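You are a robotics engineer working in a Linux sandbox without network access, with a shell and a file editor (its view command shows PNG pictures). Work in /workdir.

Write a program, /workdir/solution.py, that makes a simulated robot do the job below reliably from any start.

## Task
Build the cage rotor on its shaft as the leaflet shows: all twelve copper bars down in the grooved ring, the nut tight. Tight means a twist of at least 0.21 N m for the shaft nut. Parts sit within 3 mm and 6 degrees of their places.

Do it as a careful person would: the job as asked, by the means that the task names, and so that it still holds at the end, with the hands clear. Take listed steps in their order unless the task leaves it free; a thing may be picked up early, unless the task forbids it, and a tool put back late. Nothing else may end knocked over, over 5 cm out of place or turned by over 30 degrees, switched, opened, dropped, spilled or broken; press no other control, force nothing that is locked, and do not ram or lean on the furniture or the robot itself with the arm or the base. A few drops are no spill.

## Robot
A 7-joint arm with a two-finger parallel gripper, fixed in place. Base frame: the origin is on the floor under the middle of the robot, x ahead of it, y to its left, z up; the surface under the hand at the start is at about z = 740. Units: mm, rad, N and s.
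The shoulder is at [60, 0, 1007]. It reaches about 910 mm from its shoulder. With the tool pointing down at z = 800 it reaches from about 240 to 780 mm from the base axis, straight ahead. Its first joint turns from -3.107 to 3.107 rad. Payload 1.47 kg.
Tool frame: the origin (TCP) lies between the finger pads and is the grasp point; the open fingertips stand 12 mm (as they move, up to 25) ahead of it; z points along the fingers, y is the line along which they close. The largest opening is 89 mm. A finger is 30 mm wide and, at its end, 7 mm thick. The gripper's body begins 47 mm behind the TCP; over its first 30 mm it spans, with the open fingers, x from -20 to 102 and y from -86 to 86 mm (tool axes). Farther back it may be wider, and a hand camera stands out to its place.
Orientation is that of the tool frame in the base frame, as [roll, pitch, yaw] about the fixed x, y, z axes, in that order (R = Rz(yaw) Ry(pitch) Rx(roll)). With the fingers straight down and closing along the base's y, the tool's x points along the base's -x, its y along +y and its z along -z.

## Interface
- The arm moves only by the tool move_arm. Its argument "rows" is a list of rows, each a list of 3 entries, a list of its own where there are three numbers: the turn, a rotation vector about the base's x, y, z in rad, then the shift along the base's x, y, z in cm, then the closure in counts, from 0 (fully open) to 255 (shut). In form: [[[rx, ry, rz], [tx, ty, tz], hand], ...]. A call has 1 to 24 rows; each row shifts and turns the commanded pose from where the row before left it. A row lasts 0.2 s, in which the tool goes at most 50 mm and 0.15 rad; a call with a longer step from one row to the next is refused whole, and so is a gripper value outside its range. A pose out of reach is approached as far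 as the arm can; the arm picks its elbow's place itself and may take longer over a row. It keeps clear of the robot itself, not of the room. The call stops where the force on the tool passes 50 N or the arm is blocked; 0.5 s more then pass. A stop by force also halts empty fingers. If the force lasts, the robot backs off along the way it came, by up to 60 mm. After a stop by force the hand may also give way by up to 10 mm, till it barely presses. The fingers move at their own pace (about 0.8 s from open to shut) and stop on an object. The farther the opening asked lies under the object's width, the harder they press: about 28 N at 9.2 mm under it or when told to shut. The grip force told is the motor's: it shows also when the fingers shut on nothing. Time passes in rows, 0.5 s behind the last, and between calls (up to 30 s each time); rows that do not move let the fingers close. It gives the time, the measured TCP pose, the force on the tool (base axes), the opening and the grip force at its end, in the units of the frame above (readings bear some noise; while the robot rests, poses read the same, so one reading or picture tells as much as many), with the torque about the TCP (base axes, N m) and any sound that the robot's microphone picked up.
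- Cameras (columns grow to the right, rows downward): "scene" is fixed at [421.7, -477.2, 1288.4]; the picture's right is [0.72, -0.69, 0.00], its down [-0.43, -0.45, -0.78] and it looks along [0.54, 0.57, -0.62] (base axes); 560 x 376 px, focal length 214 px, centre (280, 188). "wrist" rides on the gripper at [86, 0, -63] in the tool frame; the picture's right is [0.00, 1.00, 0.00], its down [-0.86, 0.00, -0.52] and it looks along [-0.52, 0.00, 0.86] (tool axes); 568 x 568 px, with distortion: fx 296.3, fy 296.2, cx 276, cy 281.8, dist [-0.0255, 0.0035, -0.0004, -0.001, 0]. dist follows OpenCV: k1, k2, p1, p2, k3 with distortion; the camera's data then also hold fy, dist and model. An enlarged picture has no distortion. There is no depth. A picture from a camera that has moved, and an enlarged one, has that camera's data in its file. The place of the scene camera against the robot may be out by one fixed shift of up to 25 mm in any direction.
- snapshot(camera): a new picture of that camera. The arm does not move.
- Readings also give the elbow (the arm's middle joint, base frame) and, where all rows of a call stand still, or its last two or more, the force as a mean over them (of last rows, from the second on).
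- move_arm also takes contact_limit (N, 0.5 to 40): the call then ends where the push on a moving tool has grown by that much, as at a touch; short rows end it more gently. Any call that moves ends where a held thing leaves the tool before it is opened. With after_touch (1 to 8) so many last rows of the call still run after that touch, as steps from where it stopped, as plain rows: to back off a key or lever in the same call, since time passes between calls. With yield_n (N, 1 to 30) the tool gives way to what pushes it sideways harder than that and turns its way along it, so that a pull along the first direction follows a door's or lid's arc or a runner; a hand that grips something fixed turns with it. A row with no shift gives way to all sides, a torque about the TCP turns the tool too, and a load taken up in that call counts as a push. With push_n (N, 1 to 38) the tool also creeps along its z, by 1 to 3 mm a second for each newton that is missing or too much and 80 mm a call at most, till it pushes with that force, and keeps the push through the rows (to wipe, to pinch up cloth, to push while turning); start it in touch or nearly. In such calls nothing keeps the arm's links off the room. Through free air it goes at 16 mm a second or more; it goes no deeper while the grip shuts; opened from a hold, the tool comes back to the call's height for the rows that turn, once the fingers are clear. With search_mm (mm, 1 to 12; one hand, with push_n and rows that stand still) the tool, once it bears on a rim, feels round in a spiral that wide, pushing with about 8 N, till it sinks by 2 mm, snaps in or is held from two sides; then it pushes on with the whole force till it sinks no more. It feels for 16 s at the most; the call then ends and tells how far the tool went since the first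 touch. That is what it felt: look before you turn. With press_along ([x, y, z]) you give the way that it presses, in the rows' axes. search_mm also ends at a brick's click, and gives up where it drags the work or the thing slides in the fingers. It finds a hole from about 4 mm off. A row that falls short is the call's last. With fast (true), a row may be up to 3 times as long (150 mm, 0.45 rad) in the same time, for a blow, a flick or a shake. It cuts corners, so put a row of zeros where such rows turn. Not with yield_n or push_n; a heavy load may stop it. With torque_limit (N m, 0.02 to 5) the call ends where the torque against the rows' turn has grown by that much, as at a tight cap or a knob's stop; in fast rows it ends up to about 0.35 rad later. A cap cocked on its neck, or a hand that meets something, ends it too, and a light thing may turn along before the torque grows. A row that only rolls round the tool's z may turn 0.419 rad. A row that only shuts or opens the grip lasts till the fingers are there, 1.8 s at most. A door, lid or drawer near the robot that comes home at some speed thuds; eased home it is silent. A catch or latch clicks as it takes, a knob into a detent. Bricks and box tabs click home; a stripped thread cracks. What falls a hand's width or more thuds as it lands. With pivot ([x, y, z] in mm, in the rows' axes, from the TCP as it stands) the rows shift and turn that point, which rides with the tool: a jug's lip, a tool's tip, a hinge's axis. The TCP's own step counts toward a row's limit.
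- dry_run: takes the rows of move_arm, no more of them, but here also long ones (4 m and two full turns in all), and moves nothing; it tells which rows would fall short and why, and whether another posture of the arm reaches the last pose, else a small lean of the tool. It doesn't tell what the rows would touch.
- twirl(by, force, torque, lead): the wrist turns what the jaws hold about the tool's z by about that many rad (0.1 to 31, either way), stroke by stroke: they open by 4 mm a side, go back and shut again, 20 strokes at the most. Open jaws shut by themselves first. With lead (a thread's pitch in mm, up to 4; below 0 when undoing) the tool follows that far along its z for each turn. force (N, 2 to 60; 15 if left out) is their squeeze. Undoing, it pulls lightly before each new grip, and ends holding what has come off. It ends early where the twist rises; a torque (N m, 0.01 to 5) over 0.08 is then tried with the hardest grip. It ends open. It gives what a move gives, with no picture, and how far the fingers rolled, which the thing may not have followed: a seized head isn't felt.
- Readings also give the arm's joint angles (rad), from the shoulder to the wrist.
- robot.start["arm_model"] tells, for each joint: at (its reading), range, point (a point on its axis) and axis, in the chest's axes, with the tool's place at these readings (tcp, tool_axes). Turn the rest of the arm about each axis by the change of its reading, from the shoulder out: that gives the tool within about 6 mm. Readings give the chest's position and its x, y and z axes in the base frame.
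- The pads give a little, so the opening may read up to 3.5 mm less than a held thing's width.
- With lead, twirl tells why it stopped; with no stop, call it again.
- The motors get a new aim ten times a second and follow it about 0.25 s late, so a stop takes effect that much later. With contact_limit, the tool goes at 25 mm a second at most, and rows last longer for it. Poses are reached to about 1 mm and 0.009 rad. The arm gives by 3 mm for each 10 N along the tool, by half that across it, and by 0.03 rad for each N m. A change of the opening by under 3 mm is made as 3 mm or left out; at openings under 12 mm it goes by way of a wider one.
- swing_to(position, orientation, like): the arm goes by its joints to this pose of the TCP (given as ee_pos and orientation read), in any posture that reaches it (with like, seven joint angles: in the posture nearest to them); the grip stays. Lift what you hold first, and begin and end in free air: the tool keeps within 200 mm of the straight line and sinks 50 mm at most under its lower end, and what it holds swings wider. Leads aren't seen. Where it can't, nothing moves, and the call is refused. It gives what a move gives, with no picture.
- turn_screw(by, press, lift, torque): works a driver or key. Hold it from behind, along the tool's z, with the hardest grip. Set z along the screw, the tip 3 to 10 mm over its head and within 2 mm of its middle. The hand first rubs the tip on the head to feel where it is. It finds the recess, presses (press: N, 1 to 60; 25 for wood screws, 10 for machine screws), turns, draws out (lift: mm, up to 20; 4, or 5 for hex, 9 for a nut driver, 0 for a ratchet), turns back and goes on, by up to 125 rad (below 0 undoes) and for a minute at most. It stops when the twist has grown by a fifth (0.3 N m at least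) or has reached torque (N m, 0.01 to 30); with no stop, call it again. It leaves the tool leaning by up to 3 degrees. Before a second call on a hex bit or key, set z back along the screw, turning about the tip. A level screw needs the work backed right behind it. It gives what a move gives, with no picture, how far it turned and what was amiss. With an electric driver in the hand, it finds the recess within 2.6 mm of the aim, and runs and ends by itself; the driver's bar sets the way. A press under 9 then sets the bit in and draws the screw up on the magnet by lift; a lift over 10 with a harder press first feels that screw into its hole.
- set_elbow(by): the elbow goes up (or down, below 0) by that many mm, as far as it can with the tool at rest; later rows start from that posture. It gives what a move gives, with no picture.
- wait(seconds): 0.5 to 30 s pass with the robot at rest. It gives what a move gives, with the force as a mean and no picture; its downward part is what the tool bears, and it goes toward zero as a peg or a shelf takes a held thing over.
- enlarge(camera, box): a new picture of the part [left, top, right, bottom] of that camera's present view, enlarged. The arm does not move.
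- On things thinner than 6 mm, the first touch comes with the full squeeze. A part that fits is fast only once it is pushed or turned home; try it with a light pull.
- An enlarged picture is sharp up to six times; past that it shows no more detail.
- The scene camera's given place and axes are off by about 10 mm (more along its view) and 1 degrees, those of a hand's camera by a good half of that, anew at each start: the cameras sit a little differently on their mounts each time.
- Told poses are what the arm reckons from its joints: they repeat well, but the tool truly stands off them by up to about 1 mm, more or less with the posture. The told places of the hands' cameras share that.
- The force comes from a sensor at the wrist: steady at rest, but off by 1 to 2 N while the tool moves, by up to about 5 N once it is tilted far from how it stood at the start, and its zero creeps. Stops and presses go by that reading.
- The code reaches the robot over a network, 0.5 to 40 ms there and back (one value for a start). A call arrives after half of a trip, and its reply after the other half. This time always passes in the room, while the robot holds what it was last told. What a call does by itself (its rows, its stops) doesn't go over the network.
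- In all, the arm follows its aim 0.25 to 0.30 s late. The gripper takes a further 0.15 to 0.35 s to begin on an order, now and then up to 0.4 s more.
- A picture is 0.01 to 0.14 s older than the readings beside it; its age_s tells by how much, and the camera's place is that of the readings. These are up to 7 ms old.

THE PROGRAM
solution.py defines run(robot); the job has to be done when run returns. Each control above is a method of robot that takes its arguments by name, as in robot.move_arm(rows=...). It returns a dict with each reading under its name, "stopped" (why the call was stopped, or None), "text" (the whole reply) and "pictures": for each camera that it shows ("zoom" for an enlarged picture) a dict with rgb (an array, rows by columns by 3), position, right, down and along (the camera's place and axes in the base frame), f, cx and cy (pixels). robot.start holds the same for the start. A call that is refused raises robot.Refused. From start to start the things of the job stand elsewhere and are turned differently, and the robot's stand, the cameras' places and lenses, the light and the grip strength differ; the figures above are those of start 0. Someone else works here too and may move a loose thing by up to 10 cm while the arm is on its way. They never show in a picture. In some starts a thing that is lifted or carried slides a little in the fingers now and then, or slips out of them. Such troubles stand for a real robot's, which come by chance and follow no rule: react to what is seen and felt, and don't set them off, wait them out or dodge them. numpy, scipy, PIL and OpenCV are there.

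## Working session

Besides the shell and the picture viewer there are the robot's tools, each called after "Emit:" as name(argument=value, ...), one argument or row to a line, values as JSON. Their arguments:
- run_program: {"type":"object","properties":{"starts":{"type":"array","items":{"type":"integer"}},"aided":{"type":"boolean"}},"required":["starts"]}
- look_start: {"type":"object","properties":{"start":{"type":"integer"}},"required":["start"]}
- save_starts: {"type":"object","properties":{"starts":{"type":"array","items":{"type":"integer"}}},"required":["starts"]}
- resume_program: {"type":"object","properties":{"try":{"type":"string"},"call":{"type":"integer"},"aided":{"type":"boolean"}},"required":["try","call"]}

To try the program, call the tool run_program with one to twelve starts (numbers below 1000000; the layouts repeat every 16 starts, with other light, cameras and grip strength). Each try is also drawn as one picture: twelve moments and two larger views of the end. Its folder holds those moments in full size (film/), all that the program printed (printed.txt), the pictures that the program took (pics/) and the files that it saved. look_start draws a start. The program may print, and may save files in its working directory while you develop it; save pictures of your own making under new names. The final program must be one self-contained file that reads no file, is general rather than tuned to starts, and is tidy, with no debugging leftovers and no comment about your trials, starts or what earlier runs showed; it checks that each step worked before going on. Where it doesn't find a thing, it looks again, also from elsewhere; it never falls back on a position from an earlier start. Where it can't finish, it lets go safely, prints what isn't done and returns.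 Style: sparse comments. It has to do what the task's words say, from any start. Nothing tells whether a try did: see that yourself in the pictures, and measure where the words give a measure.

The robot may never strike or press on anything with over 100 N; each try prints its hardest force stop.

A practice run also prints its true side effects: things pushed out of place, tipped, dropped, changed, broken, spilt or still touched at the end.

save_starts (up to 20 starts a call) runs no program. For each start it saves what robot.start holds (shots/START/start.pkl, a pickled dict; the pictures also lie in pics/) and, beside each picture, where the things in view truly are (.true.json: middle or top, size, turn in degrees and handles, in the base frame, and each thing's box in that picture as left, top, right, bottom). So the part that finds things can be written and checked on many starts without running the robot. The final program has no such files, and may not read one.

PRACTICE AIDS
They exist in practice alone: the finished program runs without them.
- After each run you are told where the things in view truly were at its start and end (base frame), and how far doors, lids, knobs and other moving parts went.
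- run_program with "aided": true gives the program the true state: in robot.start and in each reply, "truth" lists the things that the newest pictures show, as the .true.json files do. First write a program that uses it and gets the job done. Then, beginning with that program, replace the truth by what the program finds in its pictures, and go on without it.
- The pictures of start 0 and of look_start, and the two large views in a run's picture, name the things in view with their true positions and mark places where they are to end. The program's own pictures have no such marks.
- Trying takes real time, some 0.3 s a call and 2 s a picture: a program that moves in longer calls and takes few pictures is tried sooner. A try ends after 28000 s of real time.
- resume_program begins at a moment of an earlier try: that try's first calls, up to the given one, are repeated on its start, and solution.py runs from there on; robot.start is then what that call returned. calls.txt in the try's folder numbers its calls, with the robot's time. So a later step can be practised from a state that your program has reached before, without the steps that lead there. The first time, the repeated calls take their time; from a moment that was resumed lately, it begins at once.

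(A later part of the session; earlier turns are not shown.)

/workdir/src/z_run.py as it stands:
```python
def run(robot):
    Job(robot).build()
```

```bash
cd /workdir; ls; wc -l src/*.py; cat build.py
```

```text
build.py
dev
pics
runs
shots
solution.py
src
start0
v
  141 src/a_head.py
  104 src/b_view.py
  432 src/c_find.py
  133 src/d_arm.py
   99 src/e_room.py
  327 src/f_job.py
  251 src/g_build.py
    2 src/z_run.py
 1489 total
import sys, glob, re
final = '--final' in sys.argv
files = sorted(glob.glob('/workdir/src/[a-y]_*.py'))
extra = [a for a in sys.argv[1:] if a.endswith('.py')]
text = ''.join(open(f).read() for f in files + (extra or ['/workdir/src/z_run.py']))
if final:
    text = ''.join(l for l in text.splitlines(True) if not l.rstrip().endswith('#D'))
open('/workdir/solution.py', 'w').write(text)
if not final: open('/workdir/dev/sol.py', 'w').write(text)
compile(text, 'solution.py', 'exec')
```

```bash
cd /workdir; cat src/a_head.py src/b_view.py src/d_arm.py
```

```text
"""Builds a cage rotor: grooved ring, four packs, twelve bars, drilled ring, collar, nut.

Units are mm, rad and N, in the robot's base frame. A frame is a 4x4 matrix; a stance
of the tool is [x, y, z, yaw, lean x, lean y], where yaw points toward the hand camera.
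"""
import itertools
from dataclasses import dataclass

import cv2
import numpy as np
from scipy.spatial.transform import Rotation

X, Y, Z = np.eye(3)
TABLE = 740.0
SHOULDER = np.array([60.0, 0.0, 1007.0])

# The fixture, as heights over the floor.
PLATE_TOP, CHUCK_TOP, SHOULDER_TOP = TABLE + 12, TABLE + 44, TABLE + 54
STACK_TOP, THREAD_TOP, SHAFT_TOP = TABLE + 110, TABLE + 141, TABLE + 151
BAR_SEAT, NUT_START = TABLE + 48, TABLE + 135
HOLE_CIRCLE, THREAD_PITCH = 22.5, 1.5
HOLE_ANGLES = np.arange(12) * np.pi / 6

RACK_TOP, BAR_IN_RACK = TABLE + 30, TABLE + 6
RACK_HALF = (98.0, 36.0)
RACK_HOLES = np.array([[32 * (i - 2.5), y, 0] for y in (-22, 22) for i in range(6)])


@dataclass(frozen=True)
class Kind:
    name: str
    radius: float
    height: float
    bore: float = 0.0
    hole: float = 0.0
    copper: bool = False


GROOVED = Kind('grooved ring', 29, 10, 16, copper=True)
PACK = Kind('lamination pack', 29, 14, 8.2, hole=3.3)
BAR = Kind('copper bar', 3, 74, copper=True)
DRILLED = Kind('drilled ring', 29, 10, 16, hole=3.5, copper=True)
COLLAR = Kind('spacer collar', 13, 16, 8.25)
NUT = Kind('shaft nut', 14.5, 13, 8.15)


class Failed(Exception):
    """A step didn't work."""


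def log(*words):  #D
    with open('log.txt', 'a') as file:  #D
        with np.printoptions(precision=2, suppress=True, linewidth=200):  #D
            print(*[round(float(w), 3) if isinstance(w, (float, np.floating)) else w for w in words], file=file)  #D
#D
#D
# ---------------------------------------------------------------- geometry

def norm(v):
    return float(np.linalg.norm(v))


def wrap(angle, period=2 * np.pi):
    return (angle + period / 2) % period - period / 2


def heading(angle):
    return np.array([np.cos(angle), np.sin(angle), 0.0])


def bearing(v):
    return float(np.arctan2(v[1], v[0]))


def rotation(vector):
    return Rotation.from_rotvec(vector).as_matrix()


def turn_of(matrix):
    return Rotation.from_matrix(matrix).as_rotvec()


def swing(a, b):
    """The shortest turn from direction a to direction b."""
    axis = np.cross(a, b)
    return axis / max(norm(axis), 1e-12) * np.arctan2(norm(axis), a @ b)


def frame(position, axes=np.eye(3)):
    result = np.eye(4)
    result[:3, :3], result[:3, 3] = axes, position
    return result


def upright(position, yaw=0.0):
    return frame(position, rotation(yaw * Z))


def inverse(pose):
    return np.linalg.inv(pose)


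def carry(pose, points):
    return np.asarray(points) @ pose[:3, :3].T + pose[:3, 3]


def nudged(pose, twist):
    """The pose shifted, and turned about its own origin, along the base's axes."""
    return frame(pose[:3, 3] + twist[:3], rotation(twist[3:]) @ pose[:3, :3])


def tilt_of(pose):
    return float(np.arccos(min(1.0, abs(pose[2, 2]))))


def azimuth(position):
    return bearing(position[:2] - SHOULDER[:2])


def stance(position, yaw, tilt=0.0):
    """A positive tilt raises the camera and points the fingers toward its side."""
    position = np.asarray(position, float)
    yaw = azimuth(position) + wrap(yaw - azimuth(position))
    return np.r_[position, yaw, tilt * np.sin(yaw), -tilt * np.cos(yaw)]


def frame_of(q):
    return frame(q[:3], rotation([q[4], q[5], 0]) @ rotation(q[3] * Z) @ np.diag([1.0, -1, -1]))


def stance_of(pose, near_yaw=None):
    lean = swing(-Z, pose[:3, 2])
    yaw = bearing(rotation(-lean) @ pose[:3, 0])
    near_yaw = azimuth(pose[:3, 3]) if near_yaw is None else near_yaw
    return np.r_[pose[:3, 3], near_yaw + wrap(yaw - near_yaw), lean[:2]]


def shifted(q, by):
    return np.r_[q[:3] + by, q[3:]]


# ---------------------------------------------------------------- pictures

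def told_frame(picture):
    u, _, v = np.linalg.svd(np.transpose([picture['right'], picture['down'], picture['along']]))
    return frame(picture['position'], u @ v)


def mounted(told, mount):
    return told @ frame(mount[:3], rotation(mount[3:]))


def sample(image, pixels):
    flat = np.asarray(pixels, np.float32).reshape(-1, 2)
    padded = np.vstack([flat, np.zeros((-len(flat) % 1024, 2), np.float32)]).reshape(-1, 1024, 2)
    values = cv2.remap(image, padded, None, cv2.INTER_LINEAR, borderMode=cv2.BORDER_REPLICATE)
    return values.reshape(-1, *image.shape[2:])[:len(flat)].reshape(*pixels.shape[:-1], *image.shape[2:])


def edge_field(tones):
    """Edge directions as double-angle vectors, whose length saturates for clear edges."""
    gx = cv2.Sobel(tones, cv2.CV_32F, 1, 0, scale=1 / 8)
    gy = cv2.Sobel(tones, cv2.CV_32F, 0, 1, scale=1 / 8)
    xx, yy, xy = (gx * gx).sum(2), (gy * gy).sum(2), (gx * gy).sum(2)
    floor = max(0.15 ** 2, 6 * float(np.median(xx + yy)))
    return np.dstack([xx - yy, 2 * xy]) / (xx + yy + floor)[..., None], np.sqrt(floor)


class View:
    """One picture with its camera; mount is the shared correction of the camera's pose."""

    def __init__(self, picture, mount):
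        self.rgb = np.asarray(picture['rgb'], np.float32)
        self.f, self.centre = picture['f'], np.array([picture['cx'], picture['cy']])
        self.told, self.mount = told_frame(picture), mount
        self.tones = cv2.GaussianBlur(np.sqrt(self.rgb + 4), (0, 0), 0.8)
        self.field, self.grain = edge_field(self.tones)

    @property
    def pose(self):
        return mounted(self.told, self.mount)

    @property
    def eye(self):
        return self.pose[:3, 3]

    def project(self, points):
        seen = carry(inverse(self.pose), points)
        return seen[..., :2] / np.maximum(seen[..., 2:], 1) * self.f + self.centre

    def inside(self, pixels, border=3):
        return ((pixels > border) & (pixels < np.array(self.rgb.shape[1::-1]) - 1 - border)).all(-1)

    def scale(self, point):
        """Pixels to the millimetre."""
        return self.f / max(carry(inverse(self.pose), point)[2], 20)

    def on_plane(self, pixels, z):
        rays = np.c_[(np.reshape(pixels, (-1, 2)) - self.centre) / self.f, np.ones(np.size(pixels) // 2)]
        rays = rays @ self.pose[:3, :3].T
        return self.eye + rays * ((z - self.eye[2]) / np.minimum(rays[:, 2], -0.3))[:, None]

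    def colour(self, points):
        return sample(self.rgb, self.project(points))

    def plan(self, z):
        """The picture laid on the plane z, one pixel to the mm, with its validity and origin."""
        rows, columns = self.rgb.shape[:2]
        corners = self.on_plane([[0, 0], [columns, 0], [0, rows], [columns, rows]], z)[:, :2]
        low = np.maximum(corners.min(0), [120, -800]).astype(int)
        high = np.maximum(np.minimum(corners.max(0), [1080, 620]).astype(int), low + 80)
        x, y = np.meshgrid(np.arange(low[0], high[0]), np.arange(low[1], high[1]))
        pixels = self.project(np.dstack([x, y, np.full(x.shape, z)]))
        blur = 0.4 * self.scale(np.r_[(low + high) / 2, z])
        return sample(cv2.GaussianBlur(self.rgb, (0, 0), blur), pixels), self.inside(pixels), low

    def normals(self, points, tangents):
        pixels = self.project(points)
        along = self.project(points + 0.01 * tangents) - pixels
        along /= np.maximum(np.linalg.norm(along, axis=-1, keepdims=True), 1e-12)
        return pixels, along[..., ::-1] * [-1, 1]

    def agreement(self, points, tangents, field=None):
        """How clearly an edge of the expected direction runs through each point."""
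        pixels, normal = self.normals(points, tangents)
        found = sample(self.field if field is None else field, pixels)
        nx, ny = normal[..., 0], normal[..., 1]
        return (found[..., 0] * (nx * nx - ny * ny) + found[..., 1] * 2 * nx * ny) * self.inside(pixels)

    def edge_offsets(self, points, tangents, spread):
        """For each point: pixels per mm of its motion, pixels to the edge nearby, and a weight."""
        pixels, normal = self.normals(points, tangents)
        steps = np.linspace(-2.5 * spread - 1, 2.5 * spread + 1, int(min(61, 10 * spread + 9)))
        line = pixels[:, None] + normal[:, None] * steps[:, None]
        side = max(0.7, spread / 12) * normal[:, None]
        strength = np.linalg.norm(sample(self.tones, line + side) - sample(self.tones, line - side), axis=2)
        pull = strength ** 3 * np.exp(-steps ** 2 / (2 * spread ** 2)) + 1e-12
        offset = (pull * steps).sum(1) / pull.sum(1)
        strength = (pull * strength).sum(1) / pull.sum(1)
        weight = self.inside(pixels) * strength ** 2 / (strength ** 2 + (4 * self.grain) ** 2)
        slope = np.stack([((self.project(points + 0.01 * axis) - pixels) * normal).sum(1) / 0.01
                          for axis in (X, Y, Z)], axis=1)
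        return slope, offset, weight / (1 + (offset / spread) ** 2)


# ---------------------------------------------------------------- arm

OPEN = 88.8
LEVERS = np.array([1, 1, 1, 50, 50, 50])


def finger_tip(opening):
    """How far the fingertips stand ahead of the TCP; the fingers swing on 55 mm links."""
    return np.sqrt(55.0 ** 2 - (opening / 2 - 8.9) ** 2) - 30.0


def closure_for(opening):
    return int(np.clip(round((OPEN - opening) / 0.35), 0, 255))


def spare_reach(q):
    """How far the wrist is from the arm's full stretch."""
    along = frame_of(q)[:3, 2]
    flange = q[:3] - 247 * along - SHOULDER
    axial = flange @ along
    return 650 - np.hypot(norm(flange - axial * along) - 76, axial)


def spare_roll(q):
    return 2.85 - 0.6 * norm(q[4:]) - abs(q[3] - azimuth(q))


def reachable(q, spare=8.0):
    return spare_reach(q) >= spare and spare_roll(q) >= 0 and norm(q[:2] - SHOULDER[:2]) > 190


def pulled_in(q):
    while spare_reach(q) < 8 and norm(q[:2] - SHOULDER[:2]) > 250:
        q = shifted(q, -3 * heading(azimuth(q)))
    return q


def stepped(corners, step, turn):
    """The stances after the first along the corners, at most a step and a turn apart."""
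    way = []
    for a, b in zip(corners, corners[1:]):
        count = int(np.ceil(max(norm((b - a)[:3]) / step, (abs(b[3] - a[3]) + norm((b - a)[4:])) / turn) - 1e-6))
        way += [a + (b - a) * (i + 1) / count for i in range(count)]
    return way


class Arm:
    def __init__(self, robot):
        self.robot = robot
        self.closure = 0
        self.mount, self.drift = np.zeros(6), np.zeros(6)
        self.lens = robot.start['pictures']['wrist']
        model = robot.start['arm_model']
        tool = frame(np.add(model['tcp'], [0, 0, SHOULDER[2]]), np.transpose(model['tool_axes']))
        self.camera = inverse(tool) @ told_frame(self.lens)
        self.calls = 0  #D
        self.settle(robot.start)

    def settle(self, reply):
        """Takes the measured pose as the aim, as after any call that ended on its own."""
        self.reply = reply
        joints = reply['joint angles']
        self.aim = stance_of(self.tool, azimuth(self.tool[:3, 3]) - joints[6])

    @property
    def tool(self):
        return frame(self.reply['ee_pos'], Rotation.from_euler('xyz', self.reply['orientation']).as_matrix())

    @property
    def opening(self):
        return self.reply['opening']

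    @property
    def force(self):
        return np.array(self.reply['force'])

    def move(self, *goals, step=45.0, rest=0, **options):
        """Goes through the stances; tells whether the last one was reached."""
        path = [self.aim, *stepped([self.aim, *goals], step, 0.145)]
        path += path[-1:] * (rest if len(path) > 1 else max(rest, 1))
        for first in range(0, len(path) - 1, 24):
            piece = path[first:first + 25]
            frames = [frame_of(q) for q in piece]
            rows = [[turn_of(b[:3, :3] @ a[:3, :3].T).tolist(), ((b - a)[:3, 3] / 10).tolist(), self.closure]
                    for a, b in zip(frames, frames[1:])]
            self.reply, self.aim = self.robot.move_arm(rows=rows, **options), piece[-1]
            error = inverse(frames[-1]) @ self.tool
            self.calls += 1  #D
            log(f"  #{self.calls} t{self.reply['time']:.0f} mv", self.aim, 'err', self.tool[:3, 3] - self.aim[:3], 'F', self.force, 'op', self.opening, self.reply['finger_force'], *[l[:70] for l in self.reply['text'].split('\n') if l.split(':')[0] not in ('time', 'ee_pos', 'orientation', 'force', 'moment', 'opening', 'finger_force', 'joint angles', 'elbow', 'chest position', 'chest axes', 'mean force') and not l.startswith('joints allow')])  #D
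            if self.reply['stopped'] or norm(error[:3, 3]) > 8 or norm(turn_of(error[:3, :3])) > 0.06:
                self.settle(self.reply)
                if "row's line" in (self.reply['stopped'] or ''):
                    self.aim = min(stepped(piece, 0.1, 0.002) + piece[:1], key=lambda q: norm((q - self.aim) * LEVERS))
                return False
        return True

    def grip(self, opening):
        self.closure = closure_for(opening)
        self.move(rest=1)

    def home(self):
        q = stance([430, 0, 1100], 0)
        angles = Rotation.from_matrix(frame_of(q)[:3, :3]).as_euler('xyz')
        self.calls += 1  #D
        self.settle(self.robot.swing_to(position=q[:3].tolist(), orientation=angles.tolist(),
                                        like=[0, -0.3, 0, 2.0, 0, 1.45, 0]))

    def picture(self, box=(0, 0, 1, 1)):
        """An undistorted part of the hand camera's view, given in shares of its size."""
        rows, columns = self.lens['rgb'].shape[:2]
        box = np.round(np.multiply(box, [columns, rows, columns, rows])).astype(int).tolist()
        view = View(self.robot.enlarge(camera='wrist', box=box)['pictures']['zoom'], self.mount)
        view.tool = view.told @ inverse(self.camera)
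        self.drift = stance_of(view.tool, self.aim[3]) - self.aim
        self.calls += 1  #D
        view.number = self.calls  #D
        log(f'  #{self.calls} pic drift', self.drift * [1, 1, 1, 100, 100, 100])  #D
        return view

    def look(self, points, margin):
        """A picture that takes in the points, with a margin round each."""
        camera = mounted(self.tool @ self.camera, self.mount)
        seen = carry(inverse(camera), np.reshape(points, (-1, 3)))
        depth = np.maximum(seen[:, 2:], 30)
        size = np.array(self.lens['rgb'].shape[1::-1])
        middle = (seen[:, :2] / depth * self.lens['f'] + [self.lens['cx'], self.lens['cy']]) / size
        extra = margin * np.linalg.norm(seen, axis=1, keepdims=True) / depth ** 2 * self.lens['f'] / size
        low, high = (middle - extra).min(0), (middle + extra).max(0)
        half = np.clip((high - low).max() / 2, 1 / 12, 0.5)
        centre = np.clip((low + high) / 2, half, 1 - half)
        return self.picture(np.r_[centre - half, centre + half])
```

```bash
cd /workdir; cat src/c_find.py
```

```text
# ---------------------------------------------------------------- shapes
# A shape maps the eye's place, in the thing's own frame, to the curves seen from there.
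# A curve is an array of points with their tangents.

def circle(radius, z, centre=(0, 0), count=48):
    a = (np.arange(count) + 0.5) * 2 * np.pi / count
    return np.c_[centre[0] + radius * np.cos(a), centre[1] + radius * np.sin(a), np.full(count, z),
                 -np.sin(a), np.cos(a), np.zeros(count)]


def line(a, b, count=16):
    a, b = np.array(a, float), np.array(b, float)
    return np.c_[np.linspace(a, b, count), np.tile((b - a) / norm(b - a), (count, 1))]


def rectangle(half_x, half_y, z):
    sides = [line([s * half_x, -0.85 * half_y, z], [s * half_x, 0.85 * half_y, z]) for s in (-1, 1)]
    return np.vstack(sides + [line([-0.85 * half_x, s * half_y, z], [0.85 * half_x, s * half_y, z]) for s in (-1, 1)])


def flanks(radius, low, high, eye, centre=(0, 0), count=8):
    """The two lines that bound a cylinder as the eye sees it."""
    toward = eye[:2] - centre
    spread = np.arccos(min(1.0, radius / max(norm(toward), 1e-6)))
    feet = [np.r_[centre, 0] + radius * heading(bearing(toward) + s * spread) for s in (-1, 1)]
    return np.vstack([line(foot + low * Z, foot + high * Z, count) for foot in feet])


def facing(curve, eye):
    return curve[((eye - curve[:, :3])[:, :2] * curve[:, :2]).sum(1) > 0]


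def unhidden(curve, eye, radius, low, high):
    """Drops the points that a cylinder on the z axis hides."""
    rays = curve[:, None, :3] + (eye - curve[:, None, :3]) * np.linspace(0.01, 0.9, 80)[:, None]
    within = (np.hypot(rays[..., 0], rays[..., 1]) < radius) & (rays[..., 2] > low) & (rays[..., 2] < high)
    return curve[~within.any(1)]


def part_shape(kind):
    """A ring about its middle; the keyway lies along x and the groove opens toward z."""
    def curves(eye):
        side = 1 if eye[2] > 0 else -1
        face = side * (kind.height / 2 - 0.8)
        found = [circle(kind.radius, face, count=72), circle(kind.bore, face)]
        if kind.hole:
            found.append(np.vstack([circle(kind.hole, face, HOLE_CIRCLE * heading(a)[:2], 12) for a in HOLE_ANGLES]))
        if kind is GROOVED and side > 0:
            found += [circle(26.4, face), circle(18.6, face)]
        if norm(eye[:2]) > kind.radius + 0.25 * abs(eye[2]):
            found.append(np.vstack([facing(circle(kind.radius, -face), eye), flanks(kind.radius, -face, face, eye, count=4)]))
        return found
    return curves


def on_shaft(shape, pose):
    """The shape of a part at this pose, less what the shaft hides."""
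    top = SHAFT_TOP - pose[2, 3]
    return lambda eye: [unhidden(curve, eye, 9.5, 0, top) for curve in shape(eye)]


def fixture_shape(eye):
    """About the foot of the shaft's axis, on the table."""
    lower = [circle(15.5, 52.9), circle(33, 42.6, count=72), rectangle(55, 65, 10.8)]
    for radius, low, high in ((10.5, 54, 141), (7, 141, 151), (32.5, 12, 42)):
        lower = [unhidden(curve, eye, radius, low, high) for curve in lower]
    return [circle(4.5, 151.1, count=32), circle(6, 149.6, count=32), *lower]


def key_shape(eye):
    """The key's outer edges and its foot, for a key along x."""
    edges = [line([10.3, y, 58], [10.3, y, 107], 24) for y in (-2, 2)]
    return [unhidden(curve, eye, 8.3, 54, 141) for curve in edges]


def rack_shape(eye):
    """About the middle of its top."""
    holes = np.vstack([circle(4, 0, hole[:2], 10) for hole in RACK_HOLES])
    return [rectangle(*RACK_HALF, -0.7), holes]


def held_bar_shape(eye):
    """About its middle: the flanks under the fingers, the far edge of its top and the near edge of its foot."""
    return [flanks(3, -35, 0, eye, count=30), facing(circle(2, 37, count=40), -eye), facing(circle(3, -36, count=40), eye)]


def standing_bar_shape(length):
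    """The top of a bar that stands out by that length."""
    return lambda eye: [flanks(3, 38 - length, 35, eye, count=20), circle(2, 37, count=24), circle(3, 36, count=32)]


# ---------------------------------------------------------------- fitting

SLIDE, SLIDE_TURN, MOVE, MOVE_TURN, ANY = [0, 1], [0, 1, 5], [0, 1, 2], [0, 1, 2, 5], [0, 1, 2, 3, 4, 5]


def curves_at(view, shape, pose):
    return [curve for curve in shape(carry(inverse(pose), view.eye)) if len(curve)]


def placed(curve, pose):
    return carry(pose, curve[:, :3]), curve[:, 3:] @ pose[:3, :3].T


def grid(*spans):
    """All twists with the given (index, reach, step) spans."""
    axes = [[0.0]] * 6
    for index, reach, step in spans:
        axes[index] = np.arange(-reach, reach + step / 2, step)
    return np.array(list(itertools.product(*axes)))


def search(view, shape, pose, twists, blur):
    """The best of the poses that the twists give, judged on edges blurred by so many mm."""
    field = cv2.GaussianBlur(view.field, (0, 0), max(0.8, blur * view.scale(pose[:3, 3])))
    curves = curves_at(view, shape, pose)
    shares = np.concatenate([np.full(len(curve), 1 / len(curve)) for curve in curves])
    points, tangents = placed(np.vstack(curves), frame(np.zeros(3), pose[:3, :3]))
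    scores = []
    for batch in np.array_split(twists, len(twists) // 500 + 1):
        turns = rotation(batch[:, 3:]).transpose(0, 2, 1)
        moved = points @ turns + (pose[:3, 3] + batch[:, :3])[:, None]
        scores.append(view.agreement(moved, tangents @ turns, field) @ shares)
    return nudged(pose, twists[np.concatenate(scores).argmax()])


def spreads(view, pose, start):
    """Search widths in pixels, from start mm down to about a pixel."""
    widest = max(1.5, start * view.scale(pose[:3, 3]))
    return np.r_[np.geomspace(widest, 1.3, 10), 1.3, 1.3]


def refine(view, shape, pose, free, start=1.0, axes=np.eye(3)):
    """Draws the shape onto the edges; free lists the shifts and turns, along axes, that may change."""
    basis = np.kron(np.eye(2), axes)[:, free]
    damping = np.diag(np.array([0.05, 0.05, 0.05, 20, 20, 20])[free])
    for spread in spreads(view, pose, start):
        points, tangents = placed(np.vstack(curves_at(view, shape, pose)), pose)
        slope, offset, weight = view.edge_offsets(points, tangents, spread)
        rows = np.c_[slope, np.cross(points - pose[:3, 3], slope)] @ basis
        step = np.linalg.solve(rows.T * weight @ rows + damping, rows.T * weight @ offset)
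        pose = nudged(pose, basis @ step * 1.3)
    return pose


def support(view, shape, pose):
    """For each curve, the share of it that runs along an edge."""
    shares = []
    for curve in curves_at(view, shape, pose):
        points, tangents = placed(curve, pose)
        pixels, normal = view.normals(points, tangents)
        slack = max(1.0, 0.25 * view.scale(pose[:3, 3]))
        double = np.c_[normal[:, 0] ** 2 - normal[:, 1] ** 2, 2 * normal[:, 0] * normal[:, 1]]
        near = [(sample(view.field, pixels + s * slack * normal) * double).sum(1) for s in (-1, 0, 1)]
        shares.append(np.mean((np.max(near, axis=0) > 0.45) & view.inside(pixels)))
    return np.array(shares)


def calibrate(views, fixture):
    """Finds the fixture's pose and the camera's true seat on the hand from several views."""
    mount, sights = views[0].mount, []
    for view in views:
        pose = search(view, fixture_shape, fixture, grid((0, 30, 3), (1, 30, 3), (2, 24, 4)), 2.0)
        pose = search(view, fixture_shape, pose, grid((0, 3, 1), (1, 3, 1), (2, 6, 1.5)), 0.7)
        pose = refine(view, fixture_shape, pose, MOVE_TURN, 1.5)
        pose = refine(view, fixture_shape, pose, ANY, 0.6)
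        log('sight', pose[:3, 3], support(view, fixture_shape, pose))  #D
        if support(view, fixture_shape, pose).mean() > 0.6:
            points, tangents = placed(np.vstack(curves_at(view, fixture_shape, pose)), pose)
            sights.append((view, carry(inverse(pose), points), *view.normals(points, tangents)))
    if len(sights) < 4:
        return None
    for _ in range(6):
        rows, errors = [], []
        for view, local, pixels, normal in sights:
            points, axes = carry(fixture, local), view.pose[:3, :3]
            now = view.project(points)
            slope = np.stack([((view.project(points + 0.01 * a) - now) * normal).sum(1) / 0.01 for a in (X, Y, Z)], 1)
            rows.append(np.c_[-slope @ axes, -np.cross(points - view.eye, slope) @ axes,
                              slope[:, :2], np.cross(points - fixture[:3, 3], slope)[:, 2]])
            errors.append(((pixels - now) * normal).sum(1))
        step = np.linalg.lstsq(np.vstack(rows), np.concatenate(errors), rcond=None)[0]
        mount += step[:6]
        fixture = nudged(fixture, np.r_[step[6:8], 0, 0, 0, step[8]])
    log('mount', mount[:3], mount[3:] * 100, 'fixture', fixture[:3, 3], bearing(fixture[:, 0]), 'rms', [round(float(np.std(e)), 2) for e in errors])  #D
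    return fixture if np.std(np.concatenate(errors)) < 3 else None


def key_bearing(views, fixture):
    """The direction in which the dark key stands out from the shaft."""
    def darkness(angle):
        pose, found = upright(fixture[:3, 3], angle), []
        for view in views:
            if heading(angle) @ (view.eye - fixture[:3, 3]) > 35:
                edges = np.mean([view.agreement(*placed(c, pose)).mean() for c in curves_at(view, key_shape, pose)])
                face = view.colour(placed(line([10.3, 0, 58], [10.3, 0, 107]), pose)[0])
                found.append(edges - np.median(face[:, 2]) / np.median(view.rgb[..., 2]))
        return np.mean(found) if found else -9
    angles = np.radians(np.arange(0, 360, 3.0))
    best = angles[np.argmax([darkness(a) for a in angles])]
    log('key', np.sort([darkness(a) for a in angles])[::-1][:12])  #D
    angles = best + np.radians(np.arange(-3, 3.1, 0.5))
    return wrap(angles[np.argmax([darkness(a) for a in angles])])


# ---------------------------------------------------------------- finding

@dataclass(eq=False)
class Thing:
    kind: Kind
    pose: np.ndarray
    score: float = 0.0

    @property
    def place(self):
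        return self.pose[:3, 3]


def redness(rgb):
    return (rgb[..., 0] - rgb[..., 2]) / (rgb[..., 0] + rgb[..., 2] + 20)


def coppery(rgb):
    return (redness(rgb) > 0.25) & (rgb[..., 1] < 0.64 * rgb[..., 0])


def round_places(view, z):
    """Places on the plane z where the picture shows a circle of a part's size."""
    plan, valid, origin = view.plan(z)
    field = edge_field(cv2.GaussianBlur(np.sqrt(plan + 4), (0, 0), 0.6))[0] * valid[..., None]
    y, x = np.mgrid[-33:34, -33:34]
    radius, double, places = np.hypot(x, y), 2 * np.arctan2(y, x), []
    for radii, kinds in (((28.7,), (PACK, DRILLED, GROOVED)), ((13.5, 8), (NUT, COLLAR))):
        ring = sum(np.exp(-(radius - r) ** 2 / 1.5) / r for r in radii)
        score = sum(cv2.filter2D(field[..., i].astype(np.float32), -1, (ring * wave(double) / ring.sum()).astype(np.float32))
                    for i, wave in enumerate((np.cos, np.sin)))
        peaks = np.argwhere((score > 0.33) & (score == cv2.dilate(score, np.ones((25, 25)))))
        peaks = sorted(peaks, key=lambda peak: -score[tuple(peak)])[:10]
        places += [(np.r_[origin + peak[::-1], z], kinds) for peak in peaks]
    return places


def face_colour(view, kind, pose):
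    side = np.sign(carry(inverse(pose), view.eye)[2])
    radius = {PACK: 15, DRILLED: 27.5, GROOVED: 22.5}.get(kind, (kind.radius + kind.bore) / 2)
    return np.median(view.colour(placed(circle(radius, side * kind.height / 2), pose)[0]), axis=0)


def judged(view, kind, pose, shape=None):
    """The part with a score for how well the picture bears it out."""
    shares = support(view, shape or part_shape(kind), pose)
    score = shares[:4 if kind is GROOVED else 3 if kind.hole else 2]
    if (redness(face_colour(view, kind, pose)) > 0.22) != kind.copper:
        score = score * 0.5
    return Thing(kind, pose, float(score.mean() + score.min()) / 2)


def keyway_marks(view, pose):
    """For each hole of a pack, how uneven its face is just outside the bore, where the keyway would be."""
    z = np.sign(carry(inverse(pose), view.eye)[2]) * PACK.height / 2
    patch = np.array([[r, y, z] for r in np.arange(9.7, 11.8, 0.25) for y in np.arange(-2.5, 2.6, 0.25)])
    marks = []
    for angle in HOLE_ANGLES:
        tones = sample(view.tones, view.project(carry(pose @ upright([0, 0, 0], angle), patch)))
        marks.append(np.linalg.norm(tones - np.median(tones, axis=0), axis=1).mean())
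    return np.log(marks / np.median(marks))


def fit_flat(view, kind, place, reach=2.0):
    """Fits a part that lies flat near the place."""
    shape, pose = part_shape(kind), upright(place)
    spans = [(0, reach, 1), (1, reach, 1)] + ([(5, np.pi / 12, np.pi / 60)] if kind.hole else [])
    pose = search(view, shape, pose, grid(*spans), 0.6)
    return judged(view, kind, refine(view, shape, pose, SLIDE_TURN if kind.hole else SLIDE, 0.7))


def fit_held(view, kind, held):
    """Fits a part that should be at that pose in the tool's frame; slides are assumed only as far as needed."""
    pivot = frame(27 * Z if kind is BAR else 0 * Z)
    base = held_bar_shape if kind is BAR else on_shaft(part_shape(kind), view.tool @ held)
    expected, best = view.tool @ held @ pivot, Thing(kind, view.tool @ held, -1)
    axes = upright([0, 0, 0], bearing(view.tool[:, 1]) - np.pi / 2)[:3, :3]
    usual = {BAR: [1, 2, 3, 4], GROOVED: [0, 1, 2, 3, 4], PACK: ANY, DRILLED: ANY}.get(kind, [1, 2])

    def shape(eye):
        return [curve - np.r_[pivot[:3, 3], 0, 0, 0] for curve in base(eye + pivot[:3, 3])]

    for more, spans in (([], []), ([4], [(2, 16, 1), (4, 0.5, 0.025)]), ([0, 4], [(0, 12, 1.5), (2, 15, 1.5), (4, 0.5, 0.05)])):
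        pose = search(view, shape, expected, grid(*spans) @ np.kron(np.eye(2), axes).T, 0.7)
        for start in (1.0, 0.4):
            pose = refine(view, shape, pose, sorted({*usual, *more}), start, axes)
        shares = support(view, shape, pose)[:3]
        score = (shares.mean() + shares.min()) / 2
        if DEBUG: log('   held', more, shares, (inverse(view.tool) @ pose @ inverse(pivot))[:3, 3] - held[:3, 3])  #D
        if score > best.score + 0.08:
            best = Thing(kind, pose @ inverse(pivot), score)
        if best.score > 0.8:
            break
    return best


def fit_standing_bar(view, top, floor, twists, free):
    """Fits an upright bar whose top is near the given one."""
    pose = search(view, standing_bar_shape(10), upright(top - 37 * Z), twists, 0.3)
    shape = standing_bar_shape(max(6, pose[2, 3] + 37 - floor))
    pose = refine(view, shape, pose, free, 0.4, rotation(bearing(view.eye - top) * Z))
    shares = support(view, shape, pose)
    copper = redness(np.median(view.colour(carry(pose, np.outer(np.linspace(28, 37, 10), Z))), axis=0)) > 0.2
    return Thing(BAR, pose, shares.mean() * (1 if copper else 0.5))


def fit_on_shaft(view, kind, seated, reach):
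    """Fits a ring on the shaft, up to that far over its seat, where it may also lie askew."""
    play = kind.bore - 6 if reach > 5 else 0
    spans = [(2, reach / 2 + 1.5, 1 if play else 0.5), (0, play, max(1, play / 5)), (1, play, max(1, play / 5))]
    turns = [(5, np.pi / 12, np.pi / 45)] if kind.hole else []
    plain = on_shaft(part_shape(kind), seated)
    pose = search(view, lambda eye: plain(eye)[:2] if play else plain(eye), nudged(seated, np.r_[reach / 2 * Z, 0, 0, 0]),
                  grid(*spans, *([] if play else turns)), 1.0 if play else 0.5)
    shape = on_shaft(part_shape(kind), pose)
    if play:
        pose = refine(view, lambda eye: shape(eye)[:2], pose, [0, 1, 2, 3, 4], 2.0)
        pose = search(view, shape, pose, grid(*turns), 0.5)
    pose = refine(view, shape, pose, (ANY if kind.hole else ANY[:5]) if play else (MOVE_TURN if kind.hole else MOVE), 0.8)
    return judged(view, kind, pose, shape)


def stands_in(views, hole):
    """Whether a bar stands in that hole of the rack."""
    marks = []
    for view in views:
        points = hole + np.outer(np.linspace(15, 48, 12), Z)
        if view.inside(view.project(points), 15).all():
            shifts = grid((0, 3, 1), (1, 3, 1))[:, :3]
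            marks.append(max(coppery(view.colour(points + shift)).mean() for shift in shifts))
    if DEBUG: log('   stands', np.array(marks))  #D
    return bool(marks) and np.mean(marks) > 0.6


def flat_parts(view, level=TABLE):
    """The parts that lie flat on the level."""
    found = []
    for place, kinds in round_places(view, level + 12):
        pixel = view.project(place)
        fits = [fit_flat(view, kind, view.on_plane(pixel, level + kind.height - 0.8)[0] - (kind.height / 2 - 0.8) * Z, 1)
                for kind in kinds]
        if kinds[0] is NUT:
            fits = [max(fits, key=lambda fit: small_part_match(view, fit))]
        found.append(max(fits, key=lambda fit: fit.score))
        if DEBUG: log('   cand', place, [(f.kind.name[:5], round(f.score, 2), face_colour(view, f.kind, f.pose).round()) for f in fits])  #D
    return distinct([thing for thing in found if thing.score > 0.6])


def small_part_match(view, thing):
    """Tells the nut from the collar, by their sizes and the bright face of the nut."""
    shape = part_shape(thing.kind)
    edges = np.mean([view.agreement(*placed(c, thing.pose)).mean() for c in curves_at(view, shape, thing.pose)[:2]])
    around = np.median(view.colour(placed(circle(24, -thing.kind.height / 2), thing.pose)[0]), axis=0)
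    shine = np.log((face_colour(view, thing.kind, thing.pose)[1] + 5) / (0.6 * around[1] + 5))
    return edges + 0.3 * np.clip(shine, -1, 1) * (1 if thing.kind is NUT else -1)


def distinct(things):
    kept = []
    for thing in sorted(things, key=lambda t: -t.score - t.kind.radius / 50):
        if all(norm((thing.place - other.place)[:2]) > 0.8 * (thing.kind.radius + other.kind.radius) for other in kept):
            kept.append(thing)
    return kept


def patches(mask, origin, least, most):
    """Middle and direction of the long side of each patch of a fitting area."""
    mask = cv2.morphologyEx(mask.astype(np.uint8), cv2.MORPH_CLOSE, np.ones((5, 5)))
    mask = cv2.morphologyEx(mask, cv2.MORPH_OPEN, np.ones((9, 9)))
    for contour in cv2.findContours(mask, cv2.RETR_EXTERNAL, cv2.CHAIN_APPROX_SIMPLE)[0]:
        middle, (width, height), angle = cv2.minAreaRect(contour)
        if least < width * height < most:
            yield origin + middle, np.radians(angle + (90 if height > width else 0))


def best_of(view, shape, guesses, twists, least):
    found = []
    for pose in guesses:
        pose = search(view, shape, pose, twists, 2.0)
        pose = refine(view, shape, refine(view, shape, pose, SLIDE_TURN, 2.5), MOVE_TURN, 1.0)
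        found.append((support(view, shape, pose).mean(), pose))
        if DEBUG: log('   patch', pose[:3, 3], bearing(pose[:, 0]), support(view, shape, pose))  #D
    return [entry for entry in found if entry[0] > least]


def fixtures_in(view):
    plan, valid, origin = view.plan(PLATE_TOP)
    red, green, blue = plan.transpose(2, 0, 1)
    mask = valid & (green > 1.12 * red + 2) & (green > 1.02 * blue)
    guesses = [upright(np.r_[middle, TABLE], angle + turn)
               for middle, angle in patches(mask, origin, 8000, 24000) for turn in (0, np.pi / 2)]
    return best_of(view, fixture_shape, guesses, grid((0, 15, 3), (1, 15, 3), (5, 0.1, 0.05)), 0.6)


def racks_in(view):
    plan, valid, origin = view.plan(RACK_TOP)
    mask = valid & (redness(plan) > 0.15) & (plan[..., 1] > 0.6 * plan[..., 0])
    guesses = [upright(np.r_[middle, RACK_TOP], angle) for middle, angle in patches(mask, origin, 9000, 32000)]
    return best_of(view, rack_shape, guesses, grid((0, 21, 3), (1, 21, 3), (5, 0.2, 0.04)), 0.5)


def leaflet_in(views, shaft):
    """The frame at the middle of the leaflet's foot, x pointing into it, and half its width."""
    size = np.array([460, 1000])
    origin = shaft[:2] + [60, -500]
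    x, y = np.meshgrid(np.arange(0, size[0], 2.0), np.arange(0, size[1], 2.0))
    points = np.dstack([x + origin[0], y + origin[1], np.full(x.shape, TABLE)])
    paper = np.full(x.shape, np.nan)
    for view in views:
        pixels = view.project(points)
        seen = view.inside(pixels) & (pixels[..., 1] < view.centre[1])
        paper = np.fmin(paper, np.where(seen, redness(sample(view.rgb, pixels)) > -0.08, np.nan))
    paper = np.nan_to_num(paper, nan=0.5).astype(np.float32)
    along, best = np.arange(-480, 480, 4.0), (0, None)
    for angle, depth in itertools.product(np.arange(-0.4, 0.41, 0.02), np.arange(120, 360, 4.0)):
        foot = shaft[:2] + [depth, 0] + along[:, None] * heading(angle + np.pi / 2)[:2]
        behind, before = (sample(paper, (foot + d * heading(angle)[:2] - origin) / 2) for d in (5, -5))
        runs = np.convolve(behind - before, np.ones(85) / 85, 'same')
        if runs.max() > best[0]:
            best = runs.max(), upright(np.r_[foot[runs.argmax()], TABLE], angle)
    log('leaflet', best[0], best[1][:3, 3], bearing(best[1][:, 0]))  #D
    return best[1] if best[0] > 0.5 else None


DEBUG = False  #D
#D
#D
```

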